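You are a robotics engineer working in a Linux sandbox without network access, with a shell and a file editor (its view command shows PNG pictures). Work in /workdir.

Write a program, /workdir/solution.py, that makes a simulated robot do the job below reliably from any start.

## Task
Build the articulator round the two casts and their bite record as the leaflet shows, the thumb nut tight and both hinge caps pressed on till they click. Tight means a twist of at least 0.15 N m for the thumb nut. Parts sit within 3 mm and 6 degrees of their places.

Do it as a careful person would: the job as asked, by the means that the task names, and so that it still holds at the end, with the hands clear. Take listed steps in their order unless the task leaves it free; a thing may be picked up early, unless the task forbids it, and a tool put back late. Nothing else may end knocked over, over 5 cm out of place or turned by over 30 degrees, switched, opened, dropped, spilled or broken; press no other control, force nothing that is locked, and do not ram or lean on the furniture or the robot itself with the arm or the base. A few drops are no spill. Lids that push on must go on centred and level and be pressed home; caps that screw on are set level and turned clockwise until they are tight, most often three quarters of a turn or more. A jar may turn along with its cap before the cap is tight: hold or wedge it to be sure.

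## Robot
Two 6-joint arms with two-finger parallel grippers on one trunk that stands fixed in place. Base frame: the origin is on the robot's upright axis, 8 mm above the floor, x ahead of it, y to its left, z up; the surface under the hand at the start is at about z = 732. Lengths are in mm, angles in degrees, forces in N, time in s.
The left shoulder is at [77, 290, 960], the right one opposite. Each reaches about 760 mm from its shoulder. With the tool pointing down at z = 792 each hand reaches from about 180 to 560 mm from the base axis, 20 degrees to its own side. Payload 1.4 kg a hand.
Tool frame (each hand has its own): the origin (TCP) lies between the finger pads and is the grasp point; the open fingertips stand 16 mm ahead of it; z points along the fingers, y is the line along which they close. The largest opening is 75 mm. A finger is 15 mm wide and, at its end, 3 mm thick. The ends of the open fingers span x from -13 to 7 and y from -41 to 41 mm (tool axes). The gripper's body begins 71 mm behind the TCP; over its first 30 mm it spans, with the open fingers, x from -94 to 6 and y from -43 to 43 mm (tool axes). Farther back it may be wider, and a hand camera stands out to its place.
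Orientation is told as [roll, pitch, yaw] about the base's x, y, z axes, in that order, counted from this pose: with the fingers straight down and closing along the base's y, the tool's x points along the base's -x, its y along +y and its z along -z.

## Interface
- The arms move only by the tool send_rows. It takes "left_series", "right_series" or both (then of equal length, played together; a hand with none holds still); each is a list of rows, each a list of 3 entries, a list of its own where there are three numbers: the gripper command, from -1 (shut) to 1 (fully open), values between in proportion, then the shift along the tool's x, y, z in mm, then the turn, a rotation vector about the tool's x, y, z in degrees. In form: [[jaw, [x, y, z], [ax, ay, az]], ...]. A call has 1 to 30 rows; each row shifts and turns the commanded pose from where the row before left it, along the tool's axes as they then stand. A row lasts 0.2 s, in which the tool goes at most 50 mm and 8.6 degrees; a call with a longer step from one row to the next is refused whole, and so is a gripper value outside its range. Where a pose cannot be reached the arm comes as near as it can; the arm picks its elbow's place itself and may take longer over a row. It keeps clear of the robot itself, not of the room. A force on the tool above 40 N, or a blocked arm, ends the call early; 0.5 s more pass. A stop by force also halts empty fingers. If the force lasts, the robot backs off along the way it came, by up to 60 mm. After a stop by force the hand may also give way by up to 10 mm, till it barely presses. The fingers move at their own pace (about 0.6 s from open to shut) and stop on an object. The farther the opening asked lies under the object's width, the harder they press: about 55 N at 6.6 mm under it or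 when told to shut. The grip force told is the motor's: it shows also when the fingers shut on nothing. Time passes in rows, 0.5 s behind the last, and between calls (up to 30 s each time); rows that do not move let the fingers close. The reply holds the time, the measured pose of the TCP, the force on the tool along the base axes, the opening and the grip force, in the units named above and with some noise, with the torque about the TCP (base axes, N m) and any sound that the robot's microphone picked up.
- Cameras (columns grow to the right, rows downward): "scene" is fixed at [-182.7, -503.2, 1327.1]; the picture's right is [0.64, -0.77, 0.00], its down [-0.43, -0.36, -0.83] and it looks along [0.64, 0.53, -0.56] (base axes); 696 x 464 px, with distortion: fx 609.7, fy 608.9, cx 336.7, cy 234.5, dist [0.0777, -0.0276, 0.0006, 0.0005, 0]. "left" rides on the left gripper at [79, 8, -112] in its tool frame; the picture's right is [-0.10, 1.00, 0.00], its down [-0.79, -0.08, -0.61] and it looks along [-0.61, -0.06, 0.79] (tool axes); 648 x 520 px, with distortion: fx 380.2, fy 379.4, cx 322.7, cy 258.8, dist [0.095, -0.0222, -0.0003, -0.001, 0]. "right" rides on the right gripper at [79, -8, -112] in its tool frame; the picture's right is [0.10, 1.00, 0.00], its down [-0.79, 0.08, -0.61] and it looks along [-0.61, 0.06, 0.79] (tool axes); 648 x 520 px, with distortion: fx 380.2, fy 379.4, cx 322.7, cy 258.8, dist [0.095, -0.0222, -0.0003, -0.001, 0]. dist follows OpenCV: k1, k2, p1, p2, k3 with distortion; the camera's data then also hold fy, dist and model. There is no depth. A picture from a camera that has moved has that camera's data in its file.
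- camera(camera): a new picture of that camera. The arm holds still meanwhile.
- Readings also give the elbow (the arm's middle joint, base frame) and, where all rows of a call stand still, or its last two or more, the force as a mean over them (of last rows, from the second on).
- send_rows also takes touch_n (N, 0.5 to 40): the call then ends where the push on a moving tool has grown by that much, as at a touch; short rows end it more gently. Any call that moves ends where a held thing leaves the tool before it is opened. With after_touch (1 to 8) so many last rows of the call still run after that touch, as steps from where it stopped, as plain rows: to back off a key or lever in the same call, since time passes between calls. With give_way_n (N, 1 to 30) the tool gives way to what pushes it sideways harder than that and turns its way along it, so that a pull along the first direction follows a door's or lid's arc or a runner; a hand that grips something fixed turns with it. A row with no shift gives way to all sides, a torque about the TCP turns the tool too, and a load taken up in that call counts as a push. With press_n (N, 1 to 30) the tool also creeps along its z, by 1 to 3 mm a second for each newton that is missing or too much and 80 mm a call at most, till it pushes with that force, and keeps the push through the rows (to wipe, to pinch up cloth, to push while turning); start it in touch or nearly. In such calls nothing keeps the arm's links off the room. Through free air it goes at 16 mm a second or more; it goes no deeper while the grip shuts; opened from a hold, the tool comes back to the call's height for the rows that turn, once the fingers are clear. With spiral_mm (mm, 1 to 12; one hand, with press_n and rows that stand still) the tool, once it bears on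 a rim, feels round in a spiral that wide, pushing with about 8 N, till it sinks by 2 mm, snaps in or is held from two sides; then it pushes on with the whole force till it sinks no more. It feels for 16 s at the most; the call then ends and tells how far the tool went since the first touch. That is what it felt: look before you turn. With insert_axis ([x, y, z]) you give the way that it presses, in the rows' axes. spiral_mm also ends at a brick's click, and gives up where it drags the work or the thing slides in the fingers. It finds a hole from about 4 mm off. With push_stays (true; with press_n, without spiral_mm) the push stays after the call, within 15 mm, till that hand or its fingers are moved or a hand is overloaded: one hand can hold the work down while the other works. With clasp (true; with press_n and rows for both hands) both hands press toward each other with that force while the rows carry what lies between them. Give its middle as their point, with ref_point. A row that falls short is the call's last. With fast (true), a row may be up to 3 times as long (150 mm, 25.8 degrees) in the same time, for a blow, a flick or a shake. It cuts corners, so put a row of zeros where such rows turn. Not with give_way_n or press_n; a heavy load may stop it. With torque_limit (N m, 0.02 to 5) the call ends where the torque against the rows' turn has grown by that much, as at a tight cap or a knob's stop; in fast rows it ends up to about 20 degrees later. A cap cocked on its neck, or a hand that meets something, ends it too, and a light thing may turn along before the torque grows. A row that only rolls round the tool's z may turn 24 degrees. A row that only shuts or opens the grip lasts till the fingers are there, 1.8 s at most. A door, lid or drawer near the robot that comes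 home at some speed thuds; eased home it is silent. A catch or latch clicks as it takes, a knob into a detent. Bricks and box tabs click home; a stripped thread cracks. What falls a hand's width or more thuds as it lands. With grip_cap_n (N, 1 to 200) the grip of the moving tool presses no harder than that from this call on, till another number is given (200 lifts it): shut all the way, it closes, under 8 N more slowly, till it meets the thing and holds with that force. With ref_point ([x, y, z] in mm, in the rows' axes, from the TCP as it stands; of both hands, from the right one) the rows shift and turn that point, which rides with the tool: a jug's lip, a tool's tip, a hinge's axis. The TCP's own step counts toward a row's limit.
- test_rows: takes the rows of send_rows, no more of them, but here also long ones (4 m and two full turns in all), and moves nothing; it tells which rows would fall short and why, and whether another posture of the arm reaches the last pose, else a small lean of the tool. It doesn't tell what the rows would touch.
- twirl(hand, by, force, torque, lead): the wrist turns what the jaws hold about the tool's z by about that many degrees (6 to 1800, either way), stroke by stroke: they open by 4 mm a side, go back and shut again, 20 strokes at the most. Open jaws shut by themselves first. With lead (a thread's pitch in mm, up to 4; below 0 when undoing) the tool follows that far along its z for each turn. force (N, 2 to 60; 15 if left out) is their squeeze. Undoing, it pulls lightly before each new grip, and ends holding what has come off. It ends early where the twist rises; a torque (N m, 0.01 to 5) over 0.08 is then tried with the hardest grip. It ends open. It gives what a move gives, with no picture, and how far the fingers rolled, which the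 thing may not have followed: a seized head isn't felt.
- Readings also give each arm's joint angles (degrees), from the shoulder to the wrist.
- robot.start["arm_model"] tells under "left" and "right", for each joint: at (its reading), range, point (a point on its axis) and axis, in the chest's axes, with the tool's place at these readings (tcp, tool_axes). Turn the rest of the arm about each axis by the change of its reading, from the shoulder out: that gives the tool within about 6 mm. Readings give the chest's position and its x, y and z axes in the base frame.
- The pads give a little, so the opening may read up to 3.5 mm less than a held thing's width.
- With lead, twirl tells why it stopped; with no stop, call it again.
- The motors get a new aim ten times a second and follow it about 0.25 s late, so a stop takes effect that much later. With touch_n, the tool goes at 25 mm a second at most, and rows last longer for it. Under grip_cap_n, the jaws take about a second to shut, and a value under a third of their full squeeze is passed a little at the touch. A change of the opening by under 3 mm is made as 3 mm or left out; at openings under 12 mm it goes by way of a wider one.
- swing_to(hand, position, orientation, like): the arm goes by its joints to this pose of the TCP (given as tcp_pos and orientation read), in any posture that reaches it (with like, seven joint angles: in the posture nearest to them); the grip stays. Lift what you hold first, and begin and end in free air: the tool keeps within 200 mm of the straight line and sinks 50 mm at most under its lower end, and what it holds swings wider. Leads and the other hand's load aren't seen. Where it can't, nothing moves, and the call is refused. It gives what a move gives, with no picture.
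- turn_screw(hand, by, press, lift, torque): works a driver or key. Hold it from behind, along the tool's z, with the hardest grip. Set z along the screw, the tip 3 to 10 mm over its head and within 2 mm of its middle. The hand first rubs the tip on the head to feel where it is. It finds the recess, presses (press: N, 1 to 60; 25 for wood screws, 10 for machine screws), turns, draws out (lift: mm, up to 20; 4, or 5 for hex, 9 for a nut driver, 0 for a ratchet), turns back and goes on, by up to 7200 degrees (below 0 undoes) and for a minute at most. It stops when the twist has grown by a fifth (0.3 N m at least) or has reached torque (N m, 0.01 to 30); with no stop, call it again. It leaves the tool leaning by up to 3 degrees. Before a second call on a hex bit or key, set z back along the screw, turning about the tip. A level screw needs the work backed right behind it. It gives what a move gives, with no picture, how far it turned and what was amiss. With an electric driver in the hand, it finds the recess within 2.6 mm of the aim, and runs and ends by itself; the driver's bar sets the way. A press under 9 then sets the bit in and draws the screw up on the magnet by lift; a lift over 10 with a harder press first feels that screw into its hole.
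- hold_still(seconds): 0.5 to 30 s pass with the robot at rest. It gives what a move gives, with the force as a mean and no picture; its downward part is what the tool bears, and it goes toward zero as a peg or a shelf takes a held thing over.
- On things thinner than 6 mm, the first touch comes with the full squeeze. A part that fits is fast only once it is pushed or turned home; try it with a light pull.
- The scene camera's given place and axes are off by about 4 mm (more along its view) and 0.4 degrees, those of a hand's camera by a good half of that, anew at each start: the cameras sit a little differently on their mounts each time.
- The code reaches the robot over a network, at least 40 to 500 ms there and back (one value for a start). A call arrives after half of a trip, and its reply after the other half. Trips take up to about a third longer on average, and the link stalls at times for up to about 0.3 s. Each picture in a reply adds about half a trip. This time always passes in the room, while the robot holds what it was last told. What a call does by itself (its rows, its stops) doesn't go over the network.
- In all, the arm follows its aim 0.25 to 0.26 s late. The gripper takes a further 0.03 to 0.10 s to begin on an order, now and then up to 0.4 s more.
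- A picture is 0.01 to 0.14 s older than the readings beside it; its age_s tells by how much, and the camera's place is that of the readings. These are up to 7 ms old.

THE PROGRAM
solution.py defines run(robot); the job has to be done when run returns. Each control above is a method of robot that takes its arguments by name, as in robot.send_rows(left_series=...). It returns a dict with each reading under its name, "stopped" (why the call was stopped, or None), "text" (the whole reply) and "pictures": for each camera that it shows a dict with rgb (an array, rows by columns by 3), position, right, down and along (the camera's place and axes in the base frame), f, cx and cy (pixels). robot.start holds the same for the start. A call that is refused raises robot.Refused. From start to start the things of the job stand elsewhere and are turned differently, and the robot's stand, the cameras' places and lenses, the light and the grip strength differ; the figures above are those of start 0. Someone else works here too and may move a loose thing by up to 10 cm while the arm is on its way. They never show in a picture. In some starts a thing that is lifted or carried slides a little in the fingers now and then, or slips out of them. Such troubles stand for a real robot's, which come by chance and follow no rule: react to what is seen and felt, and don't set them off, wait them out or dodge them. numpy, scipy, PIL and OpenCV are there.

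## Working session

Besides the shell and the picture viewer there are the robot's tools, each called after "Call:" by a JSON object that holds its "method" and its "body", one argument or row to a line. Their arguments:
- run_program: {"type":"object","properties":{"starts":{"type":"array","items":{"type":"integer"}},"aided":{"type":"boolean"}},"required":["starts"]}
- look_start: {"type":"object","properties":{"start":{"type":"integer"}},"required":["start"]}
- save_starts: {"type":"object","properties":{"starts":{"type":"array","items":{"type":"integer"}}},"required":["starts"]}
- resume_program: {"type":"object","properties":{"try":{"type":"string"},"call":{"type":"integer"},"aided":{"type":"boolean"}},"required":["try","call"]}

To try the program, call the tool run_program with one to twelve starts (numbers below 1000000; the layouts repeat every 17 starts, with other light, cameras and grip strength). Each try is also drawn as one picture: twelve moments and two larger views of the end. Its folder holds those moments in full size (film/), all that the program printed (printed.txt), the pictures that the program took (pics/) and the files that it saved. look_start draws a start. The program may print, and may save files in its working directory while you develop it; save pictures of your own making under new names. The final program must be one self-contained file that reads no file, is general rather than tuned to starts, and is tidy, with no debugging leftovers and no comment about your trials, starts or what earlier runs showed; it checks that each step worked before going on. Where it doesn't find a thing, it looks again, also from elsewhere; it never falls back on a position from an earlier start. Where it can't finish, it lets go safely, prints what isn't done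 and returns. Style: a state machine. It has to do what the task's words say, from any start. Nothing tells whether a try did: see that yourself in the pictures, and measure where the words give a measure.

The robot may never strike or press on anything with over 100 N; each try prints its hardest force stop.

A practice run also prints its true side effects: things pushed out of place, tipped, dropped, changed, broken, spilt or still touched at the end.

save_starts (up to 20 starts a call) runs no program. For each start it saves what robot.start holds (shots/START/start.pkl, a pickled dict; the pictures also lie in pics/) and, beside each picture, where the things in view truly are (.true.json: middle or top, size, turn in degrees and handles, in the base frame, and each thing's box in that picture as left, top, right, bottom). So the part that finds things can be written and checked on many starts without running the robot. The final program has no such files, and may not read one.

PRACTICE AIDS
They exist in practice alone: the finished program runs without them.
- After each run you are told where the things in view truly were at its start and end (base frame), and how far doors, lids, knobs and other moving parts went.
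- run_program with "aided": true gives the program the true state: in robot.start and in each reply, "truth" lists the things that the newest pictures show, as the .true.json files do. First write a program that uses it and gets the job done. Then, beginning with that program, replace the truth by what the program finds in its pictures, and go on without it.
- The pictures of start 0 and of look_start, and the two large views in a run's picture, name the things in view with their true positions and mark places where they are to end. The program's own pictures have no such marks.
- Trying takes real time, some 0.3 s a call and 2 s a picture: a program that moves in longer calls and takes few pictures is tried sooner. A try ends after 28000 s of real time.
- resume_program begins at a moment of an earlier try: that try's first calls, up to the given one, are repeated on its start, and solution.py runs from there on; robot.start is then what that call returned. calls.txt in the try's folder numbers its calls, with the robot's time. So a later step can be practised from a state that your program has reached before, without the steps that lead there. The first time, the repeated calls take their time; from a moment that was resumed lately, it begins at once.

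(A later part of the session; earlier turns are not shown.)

```bash
cd /workdir && cat src/a_geometry.py src/b_shape.py src/c_parts.py
```

```text
import functools
import itertools
from dataclasses import dataclass, replace

import cv2
import numpy as np
from scipy.spatial import ConvexHull
from scipy.spatial.distance import cdist
from scipy.spatial.transform import Rotation

# ---------------------------------------------------------------------------
# Poses are 4 x 4 matrices in mm; angles are in degrees, twists in mm and rad
# ---------------------------------------------------------------------------

UP = np.array([0.0, 0.0, 1.0])
DOWNWARD = np.diag([-1.0, 1.0, -1.0])


def rot(axis, degrees):
    c, s = np.cos(np.radians(degrees)), np.sin(np.radians(degrees))
    if axis == "x":
        return np.array([[1, 0, 0], [0, c, -s], [0, s, c]])
    if axis == "y":
        return np.array([[c, 0, s], [0, 1, 0], [-s, 0, c]])
    return np.array([[c, -s, 0], [s, c, 0], [0, 0, 1]])


def pose(position=(0, 0, 0), rotation=None):
    out = np.eye(4)
    out[:3, 3] = position
    if rotation is not None:
        out[:3, :3] = rotation
    return out


def upright(x, y, z, yaw=0.0):
    return pose((x, y, z), rot("z", yaw))


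def inverse(a):
    return pose(-a[:3, :3].T @ a[:3, 3], a[:3, :3].T)


def apply(a, points):
    return np.asarray(points, float) @ a[:3, :3].T + a[:3, 3]


def shifted(a, shift):
    return pose(a[:3, 3] + shift, a[:3, :3])


def from_twist(twist):
    return pose(twist[:3], cv2.Rodrigues(np.asarray(twist[3:], float))[0])


def to_twist(a):
    r = a[:3, :3]
    axis = np.array([r[2, 1] - r[1, 2], r[0, 2] - r[2, 0], r[1, 0] - r[0, 1]]) / 2
    sine, cosine = np.linalg.norm(axis), (np.trace(r) - 1) / 2
    if cosine < -0.9:
        return np.r_[a[:3, 3], Rotation.from_matrix(r).as_rotvec()]
    return np.concatenate([a[:3, 3], axis * (np.arctan2(sine, cosine) / max(sine, 1e-12))])


def skew(v):
    return np.array([[0, -v[2], v[1]], [v[2], 0, -v[0]], [-v[1], v[0], 0]])


def adjoint(a):
    """Carries a twist from the frame a into the frame that a is given in."""
    out = np.zeros((6, 6))
    out[:3, :3] = out[3:, 3:] = a[:3, :3]
    out[:3, 3:] = skew(a[:3, 3]) @ a[:3, :3]
    return out


def spread(mm, degrees):
    """Covariance of a twist from its standard deviations."""
    return np.diag(np.r_[np.ones(3) * mm, np.radians(np.ones(3) * degrees)] ** 2)


def yaw_of(a):
    return np.degrees(np.arctan2(a[1, 0] - a[0, 1], a[0, 0] + a[1, 1]))


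def tilt_of(a):
    return np.degrees(np.arccos(np.clip(a[2, 2], -1, 1)))


def wrap(degrees, period=360.0):
    return (degrees + period / 2) % period - period / 2


def norm(v):
    return np.linalg.norm(v, axis=-1)


def unit(v):
    return v / np.maximum(np.linalg.norm(v, axis=-1, keepdims=True), 1e-9)


# ---------------------------------------------------------------------------
# Shapes: unions of convex solids, with the edges that a camera can see
# ---------------------------------------------------------------------------

def rectangle(x0, x1, half_y, y=0.0):
    return np.array([[x0, y - half_y], [x1, y - half_y], [x1, y + half_y], [x0, y + half_y]], float)


def circle(radius, x=0.0, y=0.0, n=32):
    angles = np.arange(n) * 2 * np.pi / n
    return np.c_[x + radius * np.cos(angles), y + radius * np.sin(angles)]


def mirrored(half):
    """An outline from its left half, given from the rear to the front."""
    return np.array(list(half) + [(x, -y) for x, y in reversed(half) if y], float)


def halfspaces(points):
    return np.unique(ConvexHull(points).equations.round(5), axis=0)


def hidden(solids, eye, points, slack=0.4):
    """Which points have one of the convex solids between them and the eye."""
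    out = np.zeros(len(points), bool)
    rays = points - eye
    for planes in solids:
        start = planes[:, :3] @ eye + planes[:, 3] + slack
        rate = rays @ planes[:, :3].T
        rate[np.abs(rate) < 1e-9] = 1e-9
        t = -start / rate
        enter = np.where(rate < 0, t, 0).max(1)
        out |= enter < np.where(rate > 0, t, 1).min(1).clip(None, 1)
    return out


class Shape:
    def __init__(self, spacing=2.0, colour=None):
        self.spacing, self.colour = spacing, colour
        self.solids, self.corners = [], []
        self.samples = np.zeros((0, 16))

    def edge(self, a, b, n1, n2, radius, crease, weight, sunk=0.0):
        """Samples of an edge between two faces, rounded off by the radius, perhaps sunk into a solid."""
        length = norm(b - a)
        count = max(1, int(round((length - 2) / self.spacing)))
        margin = min(1.0 / length, 0.5)
        along = margin + (1 - 2 * margin) * (np.arange(count) + 0.5) / count
        core = a + along[:, None] * (b - a) - radius * (n1 + n2) / (1 + n1 @ n2)
        weight *= min(1.0, length / count / self.spacing)
        rest = np.r_[(b - a) / length, n1, n2, radius, crease * weight, weight, sunk]
        self.samples = np.vstack([self.samples, np.c_[core, np.tile(rest, (count, 1))]])

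    def solid(self, points):
        self.solids.append(halfspaces(points))
        self.corners.append(np.asarray(points, float))
        return self

    def prism(self, outline, z0, z1, radius=0.0, top=1.0, side=1.0, foot=1.0, crease=0.3, at=np.eye(4)):
        """An upright prism; top, side and foot are the weights of those edges."""
        n, axes = len(outline), at[:3, :3]
        low, high = (apply(at, np.c_[outline, np.full(n, z)]) for z in (z0, z1))
        normals = np.cross(unit(np.roll(low, -1, 0) - low), axes[:, 2])
        for i in range(n):
            j = (i + 1) % n
            if top:
                self.edge(high[i], high[j], axes[:, 2], normals[i], radius, crease, top)
            if foot:
                self.edge(low[i], low[j], -axes[:, 2], normals[i], radius, crease, foot)
            if side:
                sharp = normals[i - 1] @ normals[i] < 0.9
                self.edge(low[i], high[i], normals[i - 1], normals[i], radius * sharp, crease * sharp, side)
        return self.solid(np.vstack([low, high]))

    def hole(self, outline, z, weight=0.5, sunk=0.0):
        rim = np.c_[outline, np.full(len(outline), z - sunk)]
        for a, b in zip(rim, np.roll(rim, -1, 0)):
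            self.edge(a, b, UP, np.cross(UP, unit(b - a)), 0.0, 1.0, weight, sunk)
        return self

    def contour(self, points, outward, toward, weight=1.0):
        """A line that is an outline for any eye lying roughly in the direction toward."""
            side = unit(np.cross(b - a, toward))
            side *= np.sign(side @ outward)
            front = unit(np.cross(side, b - a))
            self.edge(a, b, unit(front + 0.1 * side), unit(0.1 * side - front), 0.0, 0.0, weight)
        return self

    def box(self):
        corners = np.vstack(self.corners)
        return np.array([corners.min(0), corners.max(0)])

    @property
    def middle(self):
        return self.box.mean(0)

    def radius(self):
        return norm(np.vstack(self.corners) - self.middle).max()

    def skin(self):
        """Some points all over the shape."""
        points = np.vstack(self.corners + [self.samples[:, :3]])
        return points[np.unique(np.round(points / 8), axis=0, return_index=True)[1]]

    def seen_from(self, eye):
        """Points, outward directions and weights of the edges seen from the eye."""
        s = self.samples
        to_eye = unit(eye - s[:, :3])
        facing1, facing2 = (s[:, 6:9] * to_eye).sum(1), (s[:, 9:12] * to_eye).sum(1)
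        contour = facing1 * facing2 < 0
        weight = np.where(contour, s[:, 14], s[:, 13] * (np.minimum(facing1, facing2) > 0.2))
        keep = weight > 0
        s, to_eye, contour, weight = s[keep], to_eye[keep], contour[keep], weight[keep]
        middle = unit(s[:, 6:9] + s[:, 9:12])
        across = unit(np.cross(s[:, 3:6], to_eye))
        across *= np.where((across * middle).sum(1) < 0, -1, 1)[:, None]
        points = s[:, :3] + s[:, 12:13] * np.where(contour[:, None], across, middle)
        lifted = points + (0.3 + 0.5 * s[:, 12:13]) * middle + 1.5 * to_eye + s[:, 15:] * UP
        keep = ~hidden(self.solids, eye, lifted, 0.05)
        return points[keep], s[keep, 3:6], across[keep], weight[keep], contour[keep]


# ---------------------------------------------------------------------------
# The gripper
# ---------------------------------------------------------------------------

FINGER_OUTER = np.array([(6.0, 2.8, 14.3), (6.16, 7.53, -12.72), (6.4, 23.14, -50.6)])
FINGER_INNER = np.array([(5.4, 0.03, 14.46), (-5.13, 0.0, 14.52), (-18.7, 0.08, -0.82), (-45.8, 1.96, -30.6)])
FINGER_SECTIONS = ((15, -5.3, 0, 2.8), (-13, -30, 0.5, 7.5), (-55, -69, 2, 25), (-70, -84, 2, 25))


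def finger_outlines(gap):
    shape = Shape(1.5)
    for side in (1, -1):
        outer, inner = ((line + [0, gap / 2, 0]) * [1, side, 1] for line in (FINGER_OUTER, FINGER_INNER))
        toward = unit(np.array([79, -side * gap / 2, -100.0]))
        tip = np.array([outer[0] + [0, 0.6 * side, 0.58], inner[0] + [0, -0.6 * side, 0.58]])
        shape.contour(outer, [0, side, 0], toward).contour(tip, UP, toward, 3).contour(inner, [0, -side, 0], toward)
    return shape


@functools.lru_cache(maxsize=None)
def gripper_shape(gap):
    shape = Shape()
    for side in (1, -1):
        for pair in zip(FINGER_SECTIONS, FINGER_SECTIONS[1:]):
            shape.solid([(x, side * (gap / 2 + y), z) for z, back, *ys in pair for x in (6.2, back) for y in ys])
    return shape.solid(list(itertools.product((-94, 6), (-50, 50), (-100, -67))))


# ---------------------------------------------------------------------------
# The parts. Each has its origin under its middle, x toward the hinge, z up
# ---------------------------------------------------------------------------

CAST = mirrored([(28.5, 29), (-1.5, 29), (-22.5, 19), (-28.5, 0)])
TEETH_OUTSIDE = mirrored([(18, 26.9), (0, 23.2), (-14, 17.7), (-20.7, 8), (-22.3, 0)])
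TEETH_INSIDE = mirrored([(17, 15), (0, 11), (-10, 8), (-15, 4), (-17, 0)])
UNSEEN = dict(top=0, side=0, foot=0)


def frame_shape():
    shape = Shape(3).prism(rectangle(47.6, 84, 74), 3.2, 28, 1.9, foot=0.7)
    shape.prism(rectangle(-30, 48.6, 36), 3.2, 18.3, 1.9, foot=0.7)
    shape.prism(rectangle(-84, -29, 20), 3.2, 18.4, 1.9, foot=0.7)
    shape.hole(rectangle(-12.3, 29.3, 16.45), 18.3, 0.3, 1.6).hole(circle(9.7, -63.1), 18.4, 0.3, 1.7)
    for y in (55.1, -55.1):
        shape.hole(rectangle(57.5, 74.1, 6.5, y), 28, 0.3, 1.5)
    return shape


def incisal_table_shape():
    shape = Shape().prism(circle(15), 7, 22, 1).prism(circle(9, n=12), 0, 7, **UNSEEN)
    return shape.hole(circle(7.9), 22, 0.3).hole(circle(4.9), 22, 0.3, 3.2)


def plate_shape():
    shape = Shape(2, "blue").prism(rectangle(-27, 27, 27), 8, 20, 1.7).prism(rectangle(-20, 20, 16), 0, 8, **UNSEEN)
    return shape.hole(rectangle(-18.7, 18.7, 14.5), 20, 0.3, 1.8)


def lower_cast_shape():
    shape = Shape(2, "yellow").prism(CAST, 8, 23.4, 0.5, crease=0.5).prism(rectangle(-18, 18, 14), 0, 8, **UNSEEN)
    for a, b, c, d in zip(TEETH_OUTSIDE, TEETH_OUTSIDE[1:], TEETH_INSIDE, TEETH_INSIDE[1:]):
        shape.solid([(*corner, z) for corner in (a, b, c, d) for z in (23.4, 39.1)])
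        a, b = np.r_[a, 39.1], np.r_[b, 39.1]
        shape.edge(a, b, UP, np.cross(unit(b - a), UP), 2.6, 0, 0.3)
    return shape


def record_shape():
    outline = mirrored([(24, 31.4), (-0.3, 27.1), (-17, 18.2), (-23.9, 7.3)])
    return Shape(2, "purple").prism(outline, 0, 11, 0.1, crease=0.2)


def upper_cast_shape():
    shape = Shape(2, "green").prism(CAST, 16.5, 36, 0.5, crease=0.5).prism(TEETH_OUTSIDE, 0, 16.5, **UNSEEN)
    shape.prism(circle(2.95, 0.6, n=16), 46, 59.6, foot=0, top=0.3, side=0.3)
    return shape.prism(circle(3, 19.6, n=16), 41.6, 42.6, foot=0, side=0, top=0.2, crease=1)


def post_shape():
    shape = Shape().prism(rectangle(-11, 11, 9), 20, 96, 1.3, crease=0.5, foot=0.5)
    shape.prism(rectangle(-8, 8, 6), 0, 20, 0.5, top=0, side=0.5, foot=0.3)
    angles = np.linspace(-1.05, 1.05, 8)
    for side in (1, -1):
        shape.prism(side * 9 * np.c_[np.cos(angles), np.sin(angles)], 96, 112, foot=0, top=0.3, side=0.6)
    return shape


def arm_shape():
    shape = Shape().prism(rectangle(-75, 60, 13), 0.6, 12, 1.6, foot=0.5, crease=0.5)
    shape.prism(rectangle(59.2, 75, 45), 0, 12, 1.6, foot=0.5, crease=0.5)
    for ends in ((45, 67), (-67, -45)):
        shape.prism(circle(3.8, n=16), *ends, top=0.3, side=0.3, foot=0.3, crease=0, at=pose((67, 0, 6), rot("x", -90)))
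    for radius, x in ((3.85, 29), (3.85, 10), (4.5, -61.7)):
        shape.hole(circle(radius, x, n=16), 12, 1.5)
    return shape


def pin_shape():
    shape = Shape().prism(circle(8.9), 94, 114, 0.8, crease=0)
    return shape.prism(circle(4, n=16), 0, 95, top=0, foot=0, side=0.7)


def leaflet_shape():
    board = pose((-96, 0, 2), rot("y", -60))
    shape = Shape(8).prism(rectangle(0, 297, 210), -3.5, 0, crease=0, at=board)
    lines = [[(x, -201, 0), (x, 201, 0)] for x in (7.5, 93, 180, 266.5)]
    lines += [[(7.5, y, 0), (266.5, y, 0)] for y in (-201, -101, 0, 101, 201)]
    for line in lines:
        shape.contour(apply(board, line), [1, 1, 1], board[:3, 2], 0.5)
    return shape.prism(rectangle(-90, 96, 200), 0, 3, **UNSEEN)


@dataclass(frozen=True)
class Grip:
    """The fingers close across the part, turned by yaw, at x, with their tips at the height low."""
    width: float
    low: float
    x: float = 0.0
    yaw: float = 0.0
    cost: float = 0.0


def both_ways(*grips):
    return tuple(replace(grip, yaw=grip.yaw + turn) for grip in grips for turn in (0, 180))


@dataclass(frozen=True, eq=False)
class Kind:
    shape: Shape
    colour: str = None
    period: float = 360.0       # the turn after which it looks the same; ROUND for any turn
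    grips: tuple = ()
    squeeze: float = 25.0       # N
    mouth: float = 8.0          # how far above its seat it first meets what takes it
    lead: tuple = (0, 0, 0)     # the point of it that goes in first
    proud: float = 0.0          # how far above its seat it may stand before it is screwed or pressed home


ROUND = 15.0
FRAME = Kind(frame_shape(), "black")
LEAFLET = Kind(leaflet_shape())
STAND = Kind(Shape(3, "wood").prism(rectangle(-25, 25, 75), 0.2, 30, 1.5), "wood", 180)
INCISAL_TABLE = Kind(incisal_table_shape(), "white", ROUND, (Grip(30, 10),), mouth=7)
PLATE = Kind(plate_shape(), "blue", 180, (Grip(54, 10.5), Grip(54, 10.5, yaw=90, cost=0.3)))
LOWER_CAST = Kind(lower_cast_shape(), "yellow", 360, both_ways(Grip(58, 11, x=7), Grip(57, 11, yaw=90, cost=1)), 35)
RECORD = Kind(record_shape(), "purple", 360, both_ways(Grip(48, 2.2, yaw=90), Grip(59, 2.2, x=8, cost=1)), 15, 3.5)
UPPER_CAST = Kind(upper_cast_shape(), "green", 360,
                  both_ways(Grip(58, 20, x=7), Grip(57, 20, yaw=90, cost=1)), 35, 3.5)
POST = Kind(post_shape(), None, 180, (Grip(18, 72), Grip(22, 72, yaw=90)), 40, 20)
ARM = Kind(arm_shape(), None, 360, both_ways(Grip(26, 2.5, x=19)), 50, 24, (10, 0, 0))
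NUT = Kind(Shape(2, "brass").prism(circle(12.25), -0.6, 14.4, 1.1, crease=0).hole(circle(3.3, n=16), 14.2, 1),
           "brass", ROUND, (Grip(24, 3),), 25, 12, proud=7)
CAP = Kind(Shape(2, "red").prism(circle(13.9), 0, 14.9, 0.6, crease=0), "red", ROUND, (Grip(27, 3.5),), 30, 8, proud=5)
PIN = Kind(pin_shape(), None, ROUND, (Grip(18, 97),), 35, 92)

# The leaflet's steps: each part's name and kind, its seat on the frame, and what it goes onto.
STEPS = (
    ("incisal table", INCISAL_TABLE, (-63, 0, 10.3), "frame"),
    ("mounting plate", PLATE, (8.8, 0, 10), "frame"),
    ("lower cast", LOWER_CAST, (8.5, 0, 22), "mounting plate"),
    ("bite record", RECORD, (7, 0, 58.5), "lower cast"),
    ("upper cast", UPPER_CAST, (8.5, 0, 65.5), "bite record"),
    ("left post", POST, (66, 55, 8), "frame"),
    ("right post", POST, (66, -55, 8), "frame"),
    ("arm", ARM, (-1, 0, 102), "upper cast"),
    ("thumb nut", NUT, (9, 0, 114), "upper cast"),
    ("left cap", CAP, (66, 55, 114), "left post"),
    ("right cap", CAP, (66, -55, 114), "right post"),
    ("incisal pin", PIN, (-63, 0, 22), "arm"),
)
IN_STAND = {"left post": (0, 50, 10), "right post": (0, -50, 10), "incisal pin": (0, 0, 5)}
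```

```bash
cd /workdir && cat src/d_view.py src/e_kinematics.py src/f_belief.py
```

```text
# ---------------------------------------------------------------------------
# Pictures, and fitting a shape's edges to them
# ---------------------------------------------------------------------------

HUES = {"blue": (220, 16, 0.45, 1), "yellow": (42, 12, 0.33, 0.66), "purple": (288, 24, 0.33, 1),
        "green": (122, 38, 0.15, 0.5), "red": (3, 12, 0.5, 1), "brass": (40, 12, 0.62, 1), "wood": (29, 8, 0.38, 0.7)}
VIVID = (2.2 * np.eye(3) - 1.2 / 3).astype(np.float32)
EDGE_VARIANCE = 4.0
SEARCH_PAD = 100


def ramp(values, zero, one):
    return np.clip((values - zero) / (one - zero), 0, 1)


def padded(image, value):
    return cv2.copyMakeBorder(image, *[SEARCH_PAD] * 4, cv2.BORDER_CONSTANT, value=value)


def edge_maps(image):
    """How clearly an edge runs through each pixel, for eight directions."""
    smooth = cv2.GaussianBlur(cv2.transform(image, VIVID), (0, 0), 0.8)
    total = np.ones((1, 3))
    dx, dy = (cv2.Sobel(smooth, cv2.CV_32F, *d) for d in ((1, 0), (0, 1)))
    xx, xy, yy = (cv2.transform(product, total) for product in (dx * dx, dx * dy, dy * dy))
    strength = xx + yy + 3 * (16 + 0.027 * cv2.transform(smooth, total)) ** 2
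    cosine, sine, maps = (xx - yy) / strength, 2 * xy / strength, []
    for angle in np.arange(8) * np.pi / 4:
        aligned = np.maximum(cv2.addWeighted(cosine, np.cos(angle), sine, np.sin(angle), 0), 0)
        maps.append(padded(cv2.blur(cv2.dilate(aligned * aligned * aligned, np.ones((3, 3))), (3, 3)), 0.2))
    return maps


def direction_bins(normals):
    return np.round(np.arctan2(normals[:, 1], normals[:, 0]) / np.pi * 8).astype(int) % 8


class View:
    """One picture. All points are in the camera's own axes."""

    def __init__(self, picture):
        self.rgb = np.ascontiguousarray(picture["rgb"])
        self.height, self.width = self.rgb.shape[:2]
        self.focal = np.array([picture["f"], picture.get("fy", picture["f"])])
        self.centre = np.array([picture["cx"], picture["cy"]])
        self.dist = np.array(picture.get("dist", np.zeros(5)), float)
        axes = np.column_stack([picture[k] for k in ("right", "down", "along")])
        self.told = pose(picture["position"], Rotation.from_matrix(axes).as_matrix())
        self.image = cv2.GaussianBlur(self.rgb.astype(np.float32), (0, 0), 0.6)
        self.colours = {}

    def tones(self):
        """Hue, saturation and brightness, with the bench as the neutral colour of brightness 1."""
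        pixels = self.image[::6, ::6].reshape(-1, 3)
        plain = pixels[(pixels.min(1) > 0.75 * pixels.max(1)) & (pixels[:, 1] > 0.6 * np.percentile(pixels, 85))]
        bench = np.median(plain if len(plain) > 50 else pixels, 0) + 1
        return cv2.split(cv2.cvtColor(cv2.GaussianBlur(self.image, (0, 0), 0.6) / bench, cv2.COLOR_RGB2HSV))

    def colour(self, name):
        """How well each pixel matches a colour, from 0 to 1."""
        if name not in self.colours:
            hue, saturation, brightness = self.tones
            if name == "black":
                match = ramp(brightness, 0.6, 0.4) * ramp(saturation * brightness, 0.16, 0.08)
            elif name == "white":
                match = ramp(brightness, 1.0, 1.3) * ramp(saturation, 0.35, 0.25)
            else:
                middle, width, least, most = HUES[name]
                match = (ramp(np.abs(wrap(hue - middle)), 1.5 * width, 0.7 * width) * ramp(brightness, 0.15, 0.3)
                         * ramp(saturation, 0.6 * least, least) * ramp(saturation, most + 0.12, most))
            self.colours[name] = match.astype(np.float32)
        return self.colours[name]

    def edges(self):
        return edge_maps(self.image)

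    def project(self, points):
        x, y = (points[..., i] / np.maximum(points[..., 2], 1.0) for i in (0, 1))
        k1, k2, p1, p2 = self.dist[:4]
        r2 = np.minimum(x * x + y * y, 2.0)
        gain = 1 + k1 * r2 + k2 * r2 * r2
        return np.stack([x * gain + 2 * p1 * x * y + p2 * (r2 + 2 * x * x),
                         y * gain + p1 * (r2 + 2 * y * y) + 2 * p2 * x * y], -1) * self.focal + self.centre

    def rays(self, pixels):
        flat = ((np.asarray(pixels, float) - self.centre) / self.focal).reshape(-1, 1, 2)
        flat = cv2.undistortPoints(flat, np.eye(3), self.dist).reshape(-1, 2)
        return unit(np.c_[flat, np.ones(len(flat))])

    def inside(self, pixels, margin=4):
        return ((pixels > margin) & (pixels < np.array([self.width, self.height]) - 1 - margin)).all(-1)

    def sample(self, pixels, image=None):
        image = self.image if image is None else image
        return cv2.remap(image, pixels.astype(np.float32), None, cv2.INTER_LINEAR, borderMode=cv2.BORDER_REPLICATE)


class Outline:
    """The edges of a shape as they should show in a view, and the steps of colour found across them."""

    def __init__(self, view, shape, at, screens=(), reach=6):
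        points, tangents, outward, weight, contour = shape.seen_from(inverse(at)[:3, 3])
        placed = apply(at, points)
        self.whole = weight[contour].sum()
        keep = view.inside(view.project(placed)) & (placed[:, 2] > 20)
        beside = placed + 0.008 * placed[:, 2:] * (outward @ at[:3, :3].T)
        tested = np.vstack([placed - 1.5 * unit(placed), beside - 3.5 * unit(beside)])
        keep &= ~hidden(screens, np.zeros(3), tested).reshape(2, -1).any(0)
        self.view, self.points, self.weight, self.contour = view, points[keep], weight[keep], contour[keep]
        self.pixels = view.project(placed[keep])
        along = view.project(apply(at, self.points + 0.5 * tangents[keep])) - self.pixels
        self.normals = unit(along)[:, ::-1] * [1, -1]
        out = view.project(apply(at, self.points + 0.5 * outward[keep])) - self.pixels
        self.normals *= np.where((self.normals * out).sum(1) < 0, -1, 1)[:, None]
        self.length = norm(along) * 2 * shape.spacing
        if reach and len(self.points) > 8:
            self.find_steps(unit(along), reach, shape.colour)

    def find_steps(self, along, reach, colour):
        offsets = np.arange(-reach - 2, reach + 2.01, 0.5)
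        line = self.pixels[:, None] + offsets[:, None] * self.normals[:, None]
        profile = sum(self.view.sample(line + k * along[:, None]) for k in (-1.5, 0, 1.5)) / 3
        step = norm((profile[:, 4:] - profile[:, :-4]) @ VIVID)
        before, here, after = step[:, :-2], step[:, 1:-1], step[:, 2:]
        peak = (here >= before) & (here > after)
        where = offsets[3:-3] + 0.25 * (after - before) / np.maximum(2 * here - before - after, 1e-6)
        contrast = here / (5.0 + 0.02 * profile[:, 3:-3].mean(2))
        strength = np.where(peak, np.clip(contrast - 0.8, 0, None), 0)
        if colour:
            match = self.view.sample(line, self.view.colour(colour))
            change = np.abs(match[:, 6:] - match[:, :-6])
            strength[self.contour] *= (0.1 + 1.5 * change).clip(0, 1)[self.contour]
        best = np.argsort(-strength, 1)[:, :4]
        self.strength = np.take_along_axis(strength, best, 1)
        self.steps = np.where(self.strength > 0, np.take_along_axis(where, best, 1), 99.0)

    def misses(self, at, scale):
        """For each sample the distance in pixels to its likeliest step, and how clear that step is."""
        moved = ((self.view.project(apply(at, self.points)) - self.pixels) * self.normals).sum(1)
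        miss = self.steps - moved[:, None]
        best = np.argmax(np.sqrt(self.strength) / (1 + (miss / (1.0 + scale)) ** 2) ** 2, 1)[:, None]
        strength = np.take_along_axis(self.strength, best, 1)[:, 0]
        return np.take_along_axis(miss, best, 1)[:, 0], strength ** 2 / (strength ** 2 + 1.0)

    def slopes(self, at):
        """Pixels that each sample moves along its normal per unit twist of the shape."""
        placed = apply(at, self.points)
        here = self.view.project(placed)
        slope = np.stack([((self.view.project(placed + 0.1 * at[:3, i]) - here) * self.normals).sum(1) / 0.1
                          for i in range(3)], 1)
        return np.c_[slope, np.cross(self.points, slope)]


class Fit:
    """A shape's pose in a view, from a guess and that guess's covariance (a twist in the shape's axes)."""

    def __init__(self, view, shape, guess, doubt, screens=(), reach=6, start=None):
        self.at = guess if start is None else start
        self.score, self.seen, self.information, self.pull = 0.0, 0.0, np.zeros((6, 6)), np.zeros(6)
        prior = np.linalg.inv(doubt)
        scale = reach / 2
        while True:
            self.outline = outline = Outline(view, shape, self.at, screens, max(3, round(2 * scale)))
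            if len(outline.points) <= 8:
                self.score = self.seen = 0.0
                return
            slopes = outline.slopes(self.at)
            last = scale < 0.8
            for _ in range(5):
                miss, clear = outline.misses(self.at, scale)
                weight = outline.weight * clear * np.minimum(outline.length, 6) / EDGE_VARIANCE
                weight = weight / (1 + (miss / (1.5 * scale)) ** 2) ** 2
                self.information, pull = slopes.T @ (weight[:, None] * slopes), slopes.T @ (weight * miss)
                trust = min(1.0, 1.0 / scale ** 2)
                step = np.linalg.solve(trust * self.information + prior,
                                       trust * pull - prior @ to_twist(inverse(guess) @ self.at))
                self.at = self.at @ from_twist(step)
                self.pull = pull - self.information @ step
                scale = max(0.7, scale * 0.85)
            if last:
                break
        miss, clear = outline.misses(self.at, scale)
        share = outline.weight * outline.contour
        self.seen = share.sum() / outline.whole
        self.score = (share * clear * (np.abs(miss) < 1.3)).sum() / max(share.sum(), 1e-6)


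def screens_of(shape, at):
    """A shape's solids in the axes that its pose is given in."""
    back = inverse(at)
    return [planes @ back for planes in shape.solids]


def search(view, shape, guesses, screens=(), reach=24, colour=None, keep=1):
    """Slides each guess over the picture; gives the best (score, pose) by edges and by colour."""
    maps, pad, found = view.edges, SEARCH_PAD, []
    if colour is not None:
        colour = padded(view.colour(colour), 0.3)
    shifts = np.arange(-reach, reach + 1, 2)
    penalty = 0.05 * (shifts[:, None] ** 2 + shifts ** 2) / reach ** 2

    def window(image, pixel):
        x, y = pixel
        return image[y - reach:y + reach + 1:2, x - reach:x + reach + 1:2]

    for guess in guesses:
        outline = Outline(view, shape, guess, screens, None)
        chosen = np.flatnonzero(outline.contour)
        if len(chosen) < 10:
            continue
        chosen = chosen[::max(1, len(chosen) // 90)]
        pixels, normals, weight = outline.pixels[chosen] + pad, outline.normals[chosen], outline.weight[chosen]
        bins = direction_bins(normals)
        score = sum(w * window(maps[b], p) for w, b, p in zip(weight, bins, np.round(pixels).astype(int)))
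        if colour is not None:
            inner, outer = (np.round(pixels + k * normals).astype(int) for k in (-3, 3))
            score = 0.5 * score + sum(w * (0.5 * window(colour, a) - 0.25 * window(colour, b))
                                      for w, a, b in zip(weight, inner, outer))
        score = score / weight.sum() - penalty
        row, column = np.unravel_index(np.argmax(score), score.shape)
        middle = pixels.mean(0) - pad
        before, after = view.rays([middle, middle + [shifts[column], shifts[row]]])
        found.append((float(score[row, column]), from_twist(np.r_[0, 0, 0, np.cross(before, after)]) @ guess))
    return sorted(found, key=lambda item: -item[0])[:keep]


# ---------------------------------------------------------------------------
# The arms' kinematics
# ---------------------------------------------------------------------------

SIDE = {"left": 1, "right": -1}
SHOULDER = np.array([60.0, 300.0, 960.0])
SHOULDER_OFFSET, UPPER_ARM, FOREARM, ELBOW_OFFSET, WRIST = 20.0, 264.0, 245.0, 60.0, 74.0
TOOL = np.array([44.0, 0.0, 166.3])
JOINT_LOW = np.array([-140, -20, 24, -84, 8, -114])
JOINT_HIGH = np.array([160, 112, 150, 84, 172, 114])


def chain(hand, joints):
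    """A point on each joint's axis, the axes, and the tool's pose."""
    side = SIDE[hand]
    turned = rot("z", -side * joints[0])
    upper, fore, wrist = (turned @ rot("y", angle) for angle in np.cumsum(joints[1:4]))
    tool = wrist @ rot("x", -side * (joints[4] - 90)) @ rot("z", -side * joints[5])
    points = np.cumsum([SHOULDER * [1, side, 1], SHOULDER_OFFSET * turned[:, 0], UPPER_ARM * upper[:, 2],
                        fore @ [-ELBOW_OFFSET, 0, FOREARM], WRIST * wrist[:, 2], np.zeros(3)], 0)
    axes = np.array([-side * UP, *[turned[:, 1]] * 3, -side * wrist[:, 0], -side * tool[:, 2]])
    return points, axes, pose(points[5] + tool @ TOOL, tool)


def forward(hand, joints):
    return chain(hand, joints)[2]


def backward(hand, tool):
    """The joint angles for a pose of the tool; out of reach, the elbow comes out past its limit."""
    side = SIDE[hand]
    x, y, z = tool[:3, 3] - tool[:3, :3] @ TOOL - SHOULDER * [1, side, 1]
    heading = np.arctan2(y, x)
    local = rot("z", -np.degrees(heading)) @ tool[:3, :3]
    pitch = np.arctan2(local[0, 2], local[2, 2]) % (2 * np.pi)
    out, up = np.hypot(x, y) - SHOULDER_OFFSET - WRIST * np.sin(pitch), z - WRIST * np.cos(pitch)
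    fore = np.hypot(FOREARM, ELBOW_OFFSET)
    bend = np.arccos(min(1.0, max(-1.0, (out ** 2 + up ** 2 - UPPER_ARM ** 2 - fore ** 2) / (2 * UPPER_ARM * fore))))
    shoulder = np.arctan2(out, up) - np.arctan2(fore * np.sin(bend), UPPER_ARM + fore * np.cos(bend))
    elbow = bend + np.arctan2(ELBOW_OFFSET, FOREARM)
    return np.degrees([-side * heading, shoulder, elbow, pitch - shoulder - elbow,
                       np.pi / 2 + side * np.arcsin(min(1.0, max(-1.0, local[1, 2]))),
                       -side * np.arctan2(local[1, 0], local[1, 1])])


def leeway(joints):
    return min((joints - JOINT_LOW).min(), (JOINT_HIGH - joints).min())


def levers(joints):
    """How much of the arm's own weight bends each joint, roughly from -1 to 1."""
    upper, fore, wrist = np.radians(np.cumsum(joints[1:4]))
    beyond_elbow = FOREARM * np.sin(fore) - ELBOW_OFFSET * np.cos(fore) + WRIST * np.sin(wrist)
    return np.array([0, (1.3 * UPPER_ARM * np.sin(upper) + beyond_elbow) / 500, beyond_elbow / 250, np.sin(wrist),
                     np.cos(np.radians(joints[4])) * np.cos(wrist), 0])


def joint_torques(hand, joints, force, point):
    """N m at each joint for the tool to exert a force at a point."""
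    points, axes, _ = chain(hand, joints)
    return (np.cross(point - points, force) * axes).sum(1) / 1000


# ---------------------------------------------------------------------------
# What is known: one Kalman filter over the arms' errors and all poses
# ---------------------------------------------------------------------------

class Belief:
    def __init__(self):
        self.slots, self.doubt = {}, np.zeros((0, 0))

    def loosen(self, node, doubt, keep=0.0):
        """Forgets what is known of a node but for the share keep, and adds the doubt."""
        if node not in self.slots:
            self.slots[node] = slice(len(self.doubt), len(self.doubt) + len(doubt))
            self.doubt = np.pad(self.doubt, (0, len(doubt)))
        slot = self.slots[node]
        self.doubt[slot] *= keep
        self.doubt[:, slot] *= keep
        self.doubt[slot, slot] += doubt

    def relation(self, observer, node):
        """The node's pose in the observer's axes, and its slopes with respect to all errors."""
        slopes = np.zeros((6, len(self.doubt)))
        for sign, end in ((1, node), (-1, observer)):
            for link, slope in end.slopes():
                slopes[:, self.slots[link]] += sign * slope
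        placed = node.placed
        return inverse(observer.placed) @ placed, adjoint(inverse(placed)) @ slopes

    def expect(self, observer, node):
        at, slopes = self.relation(observer, node)
        return at, slopes @ self.doubt @ slopes.T

    def learn(self, observer, node, at, information, pull=0.0, floor=0.0):
        total = np.zeros(len(self.doubt))
        for _ in range(2):
            expected, slopes = self.relation(observer, node)
            shared = self.doubt @ slopes.T
            gain = shared @ np.linalg.inv(np.eye(6) + information @ (slopes @ shared + floor))
            step = gain @ (information @ (to_twist(inverse(expected) @ at) + slopes @ total) + pull) - total
            for link, slot in self.slots.items():
                link.correct(step[slot])
            total += step
        self.doubt -= gain @ information @ shared.T
        self.doubt = (self.doubt + self.doubt.T) / 2


class Node:
    """A pose that rides on a parent's pose."""

    def __init__(self, belief, parent, rest, doubt):
        self.belief = belief
        self.attach(parent, rest, doubt)

    def attach(self, parent, rest, doubt):
        self.parent, self.rest = parent, rest
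        self.belief.loosen(self, doubt)

    @property
    def placed(self):
        return self.parent.placed @ self.rest if self.parent else self.rest

    def slopes(self):
        return [(self, adjoint(self.placed))] + (self.parent.slopes() if self.parent else [])

    def correct(self, step):
        self.rest = self.rest @ from_twist(step)


class Errors:
    def __init__(self, belief, values, deviations):
        self.values = np.array(values, float)
        belief.loosen(self, np.diag(np.square(deviations)))

    def correct(self, step):
        self.values += step


JOINT_OFFSET = (0.6, 0.6, 0.8, 2.5, 2.5, 3.0)
JOINT_SAG = np.array([0, 0.2, 0, 0.3, 0, 0])
JOINT_PLAY = np.array([0.12, 0.05, 0.02, 0.03, 0.08, 0.05])
JOINT_WOBBLE = np.array([0.07, 0.08, 0.1, 0.15, 0.15, 0.2])


class Linkage:
    """Where an arm's tool truly is, from the motors' readings."""

    def __init__(self, belief, hand, joints):
        self.belief, self.hand, self.joints, self.play = belief, hand, joints, np.zeros(6)
        self.base = Errors(belief, np.zeros(3), np.full(3, 8.0))
        self.offset = Errors(belief, np.zeros(6), JOINT_OFFSET)
        self.sag = Errors(belief, JOINT_SAG, np.full(6, 0.3))
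        self.wobble = Errors(belief, np.zeros(6), JOINT_WOBBLE)

    def follow(self, joints):
        step = joints - self.joints
        self.joints, self.play = joints, np.clip(self.play - step, -JOINT_PLAY, JOINT_PLAY)
        keep = 0.97 * np.exp(-np.abs(step).sum() / 40)
        self.wobble.values *= keep
        self.belief.loosen(self.wobble, np.diag(JOINT_WOBBLE ** 2) * (1 - keep ** 2), keep)

    def error(self, joints):
        return self.offset.values + self.sag.values * levers(joints) + self.wobble.values + self.play

    def tool_at(self, joints):
        return shifted(forward(self.hand, joints + self.error(joints)), self.base.values)

    def joints_for(self, tool):
        joints = backward(self.hand, shifted(tool, -self.base.values))
        return joints - self.error(joints - self.offset.values)

    @property
    def placed(self):
        return self.tool_at(self.joints)

    def twists(self, joints):
        """The tool's twist in the base's axes for a degree of each joint."""
        points, axes, _ = chain(self.hand, joints + self.error(joints))
        return np.radians(np.c_[np.cross(points + self.base.values, axes), axes].T)

    def slopes(self):
        twists = self.twists(self.joints)
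        return [(self.base, np.eye(6, 3)), (self.offset, twists), (self.wobble, twists),
                (self.sag, twists * levers(self.joints))]
```

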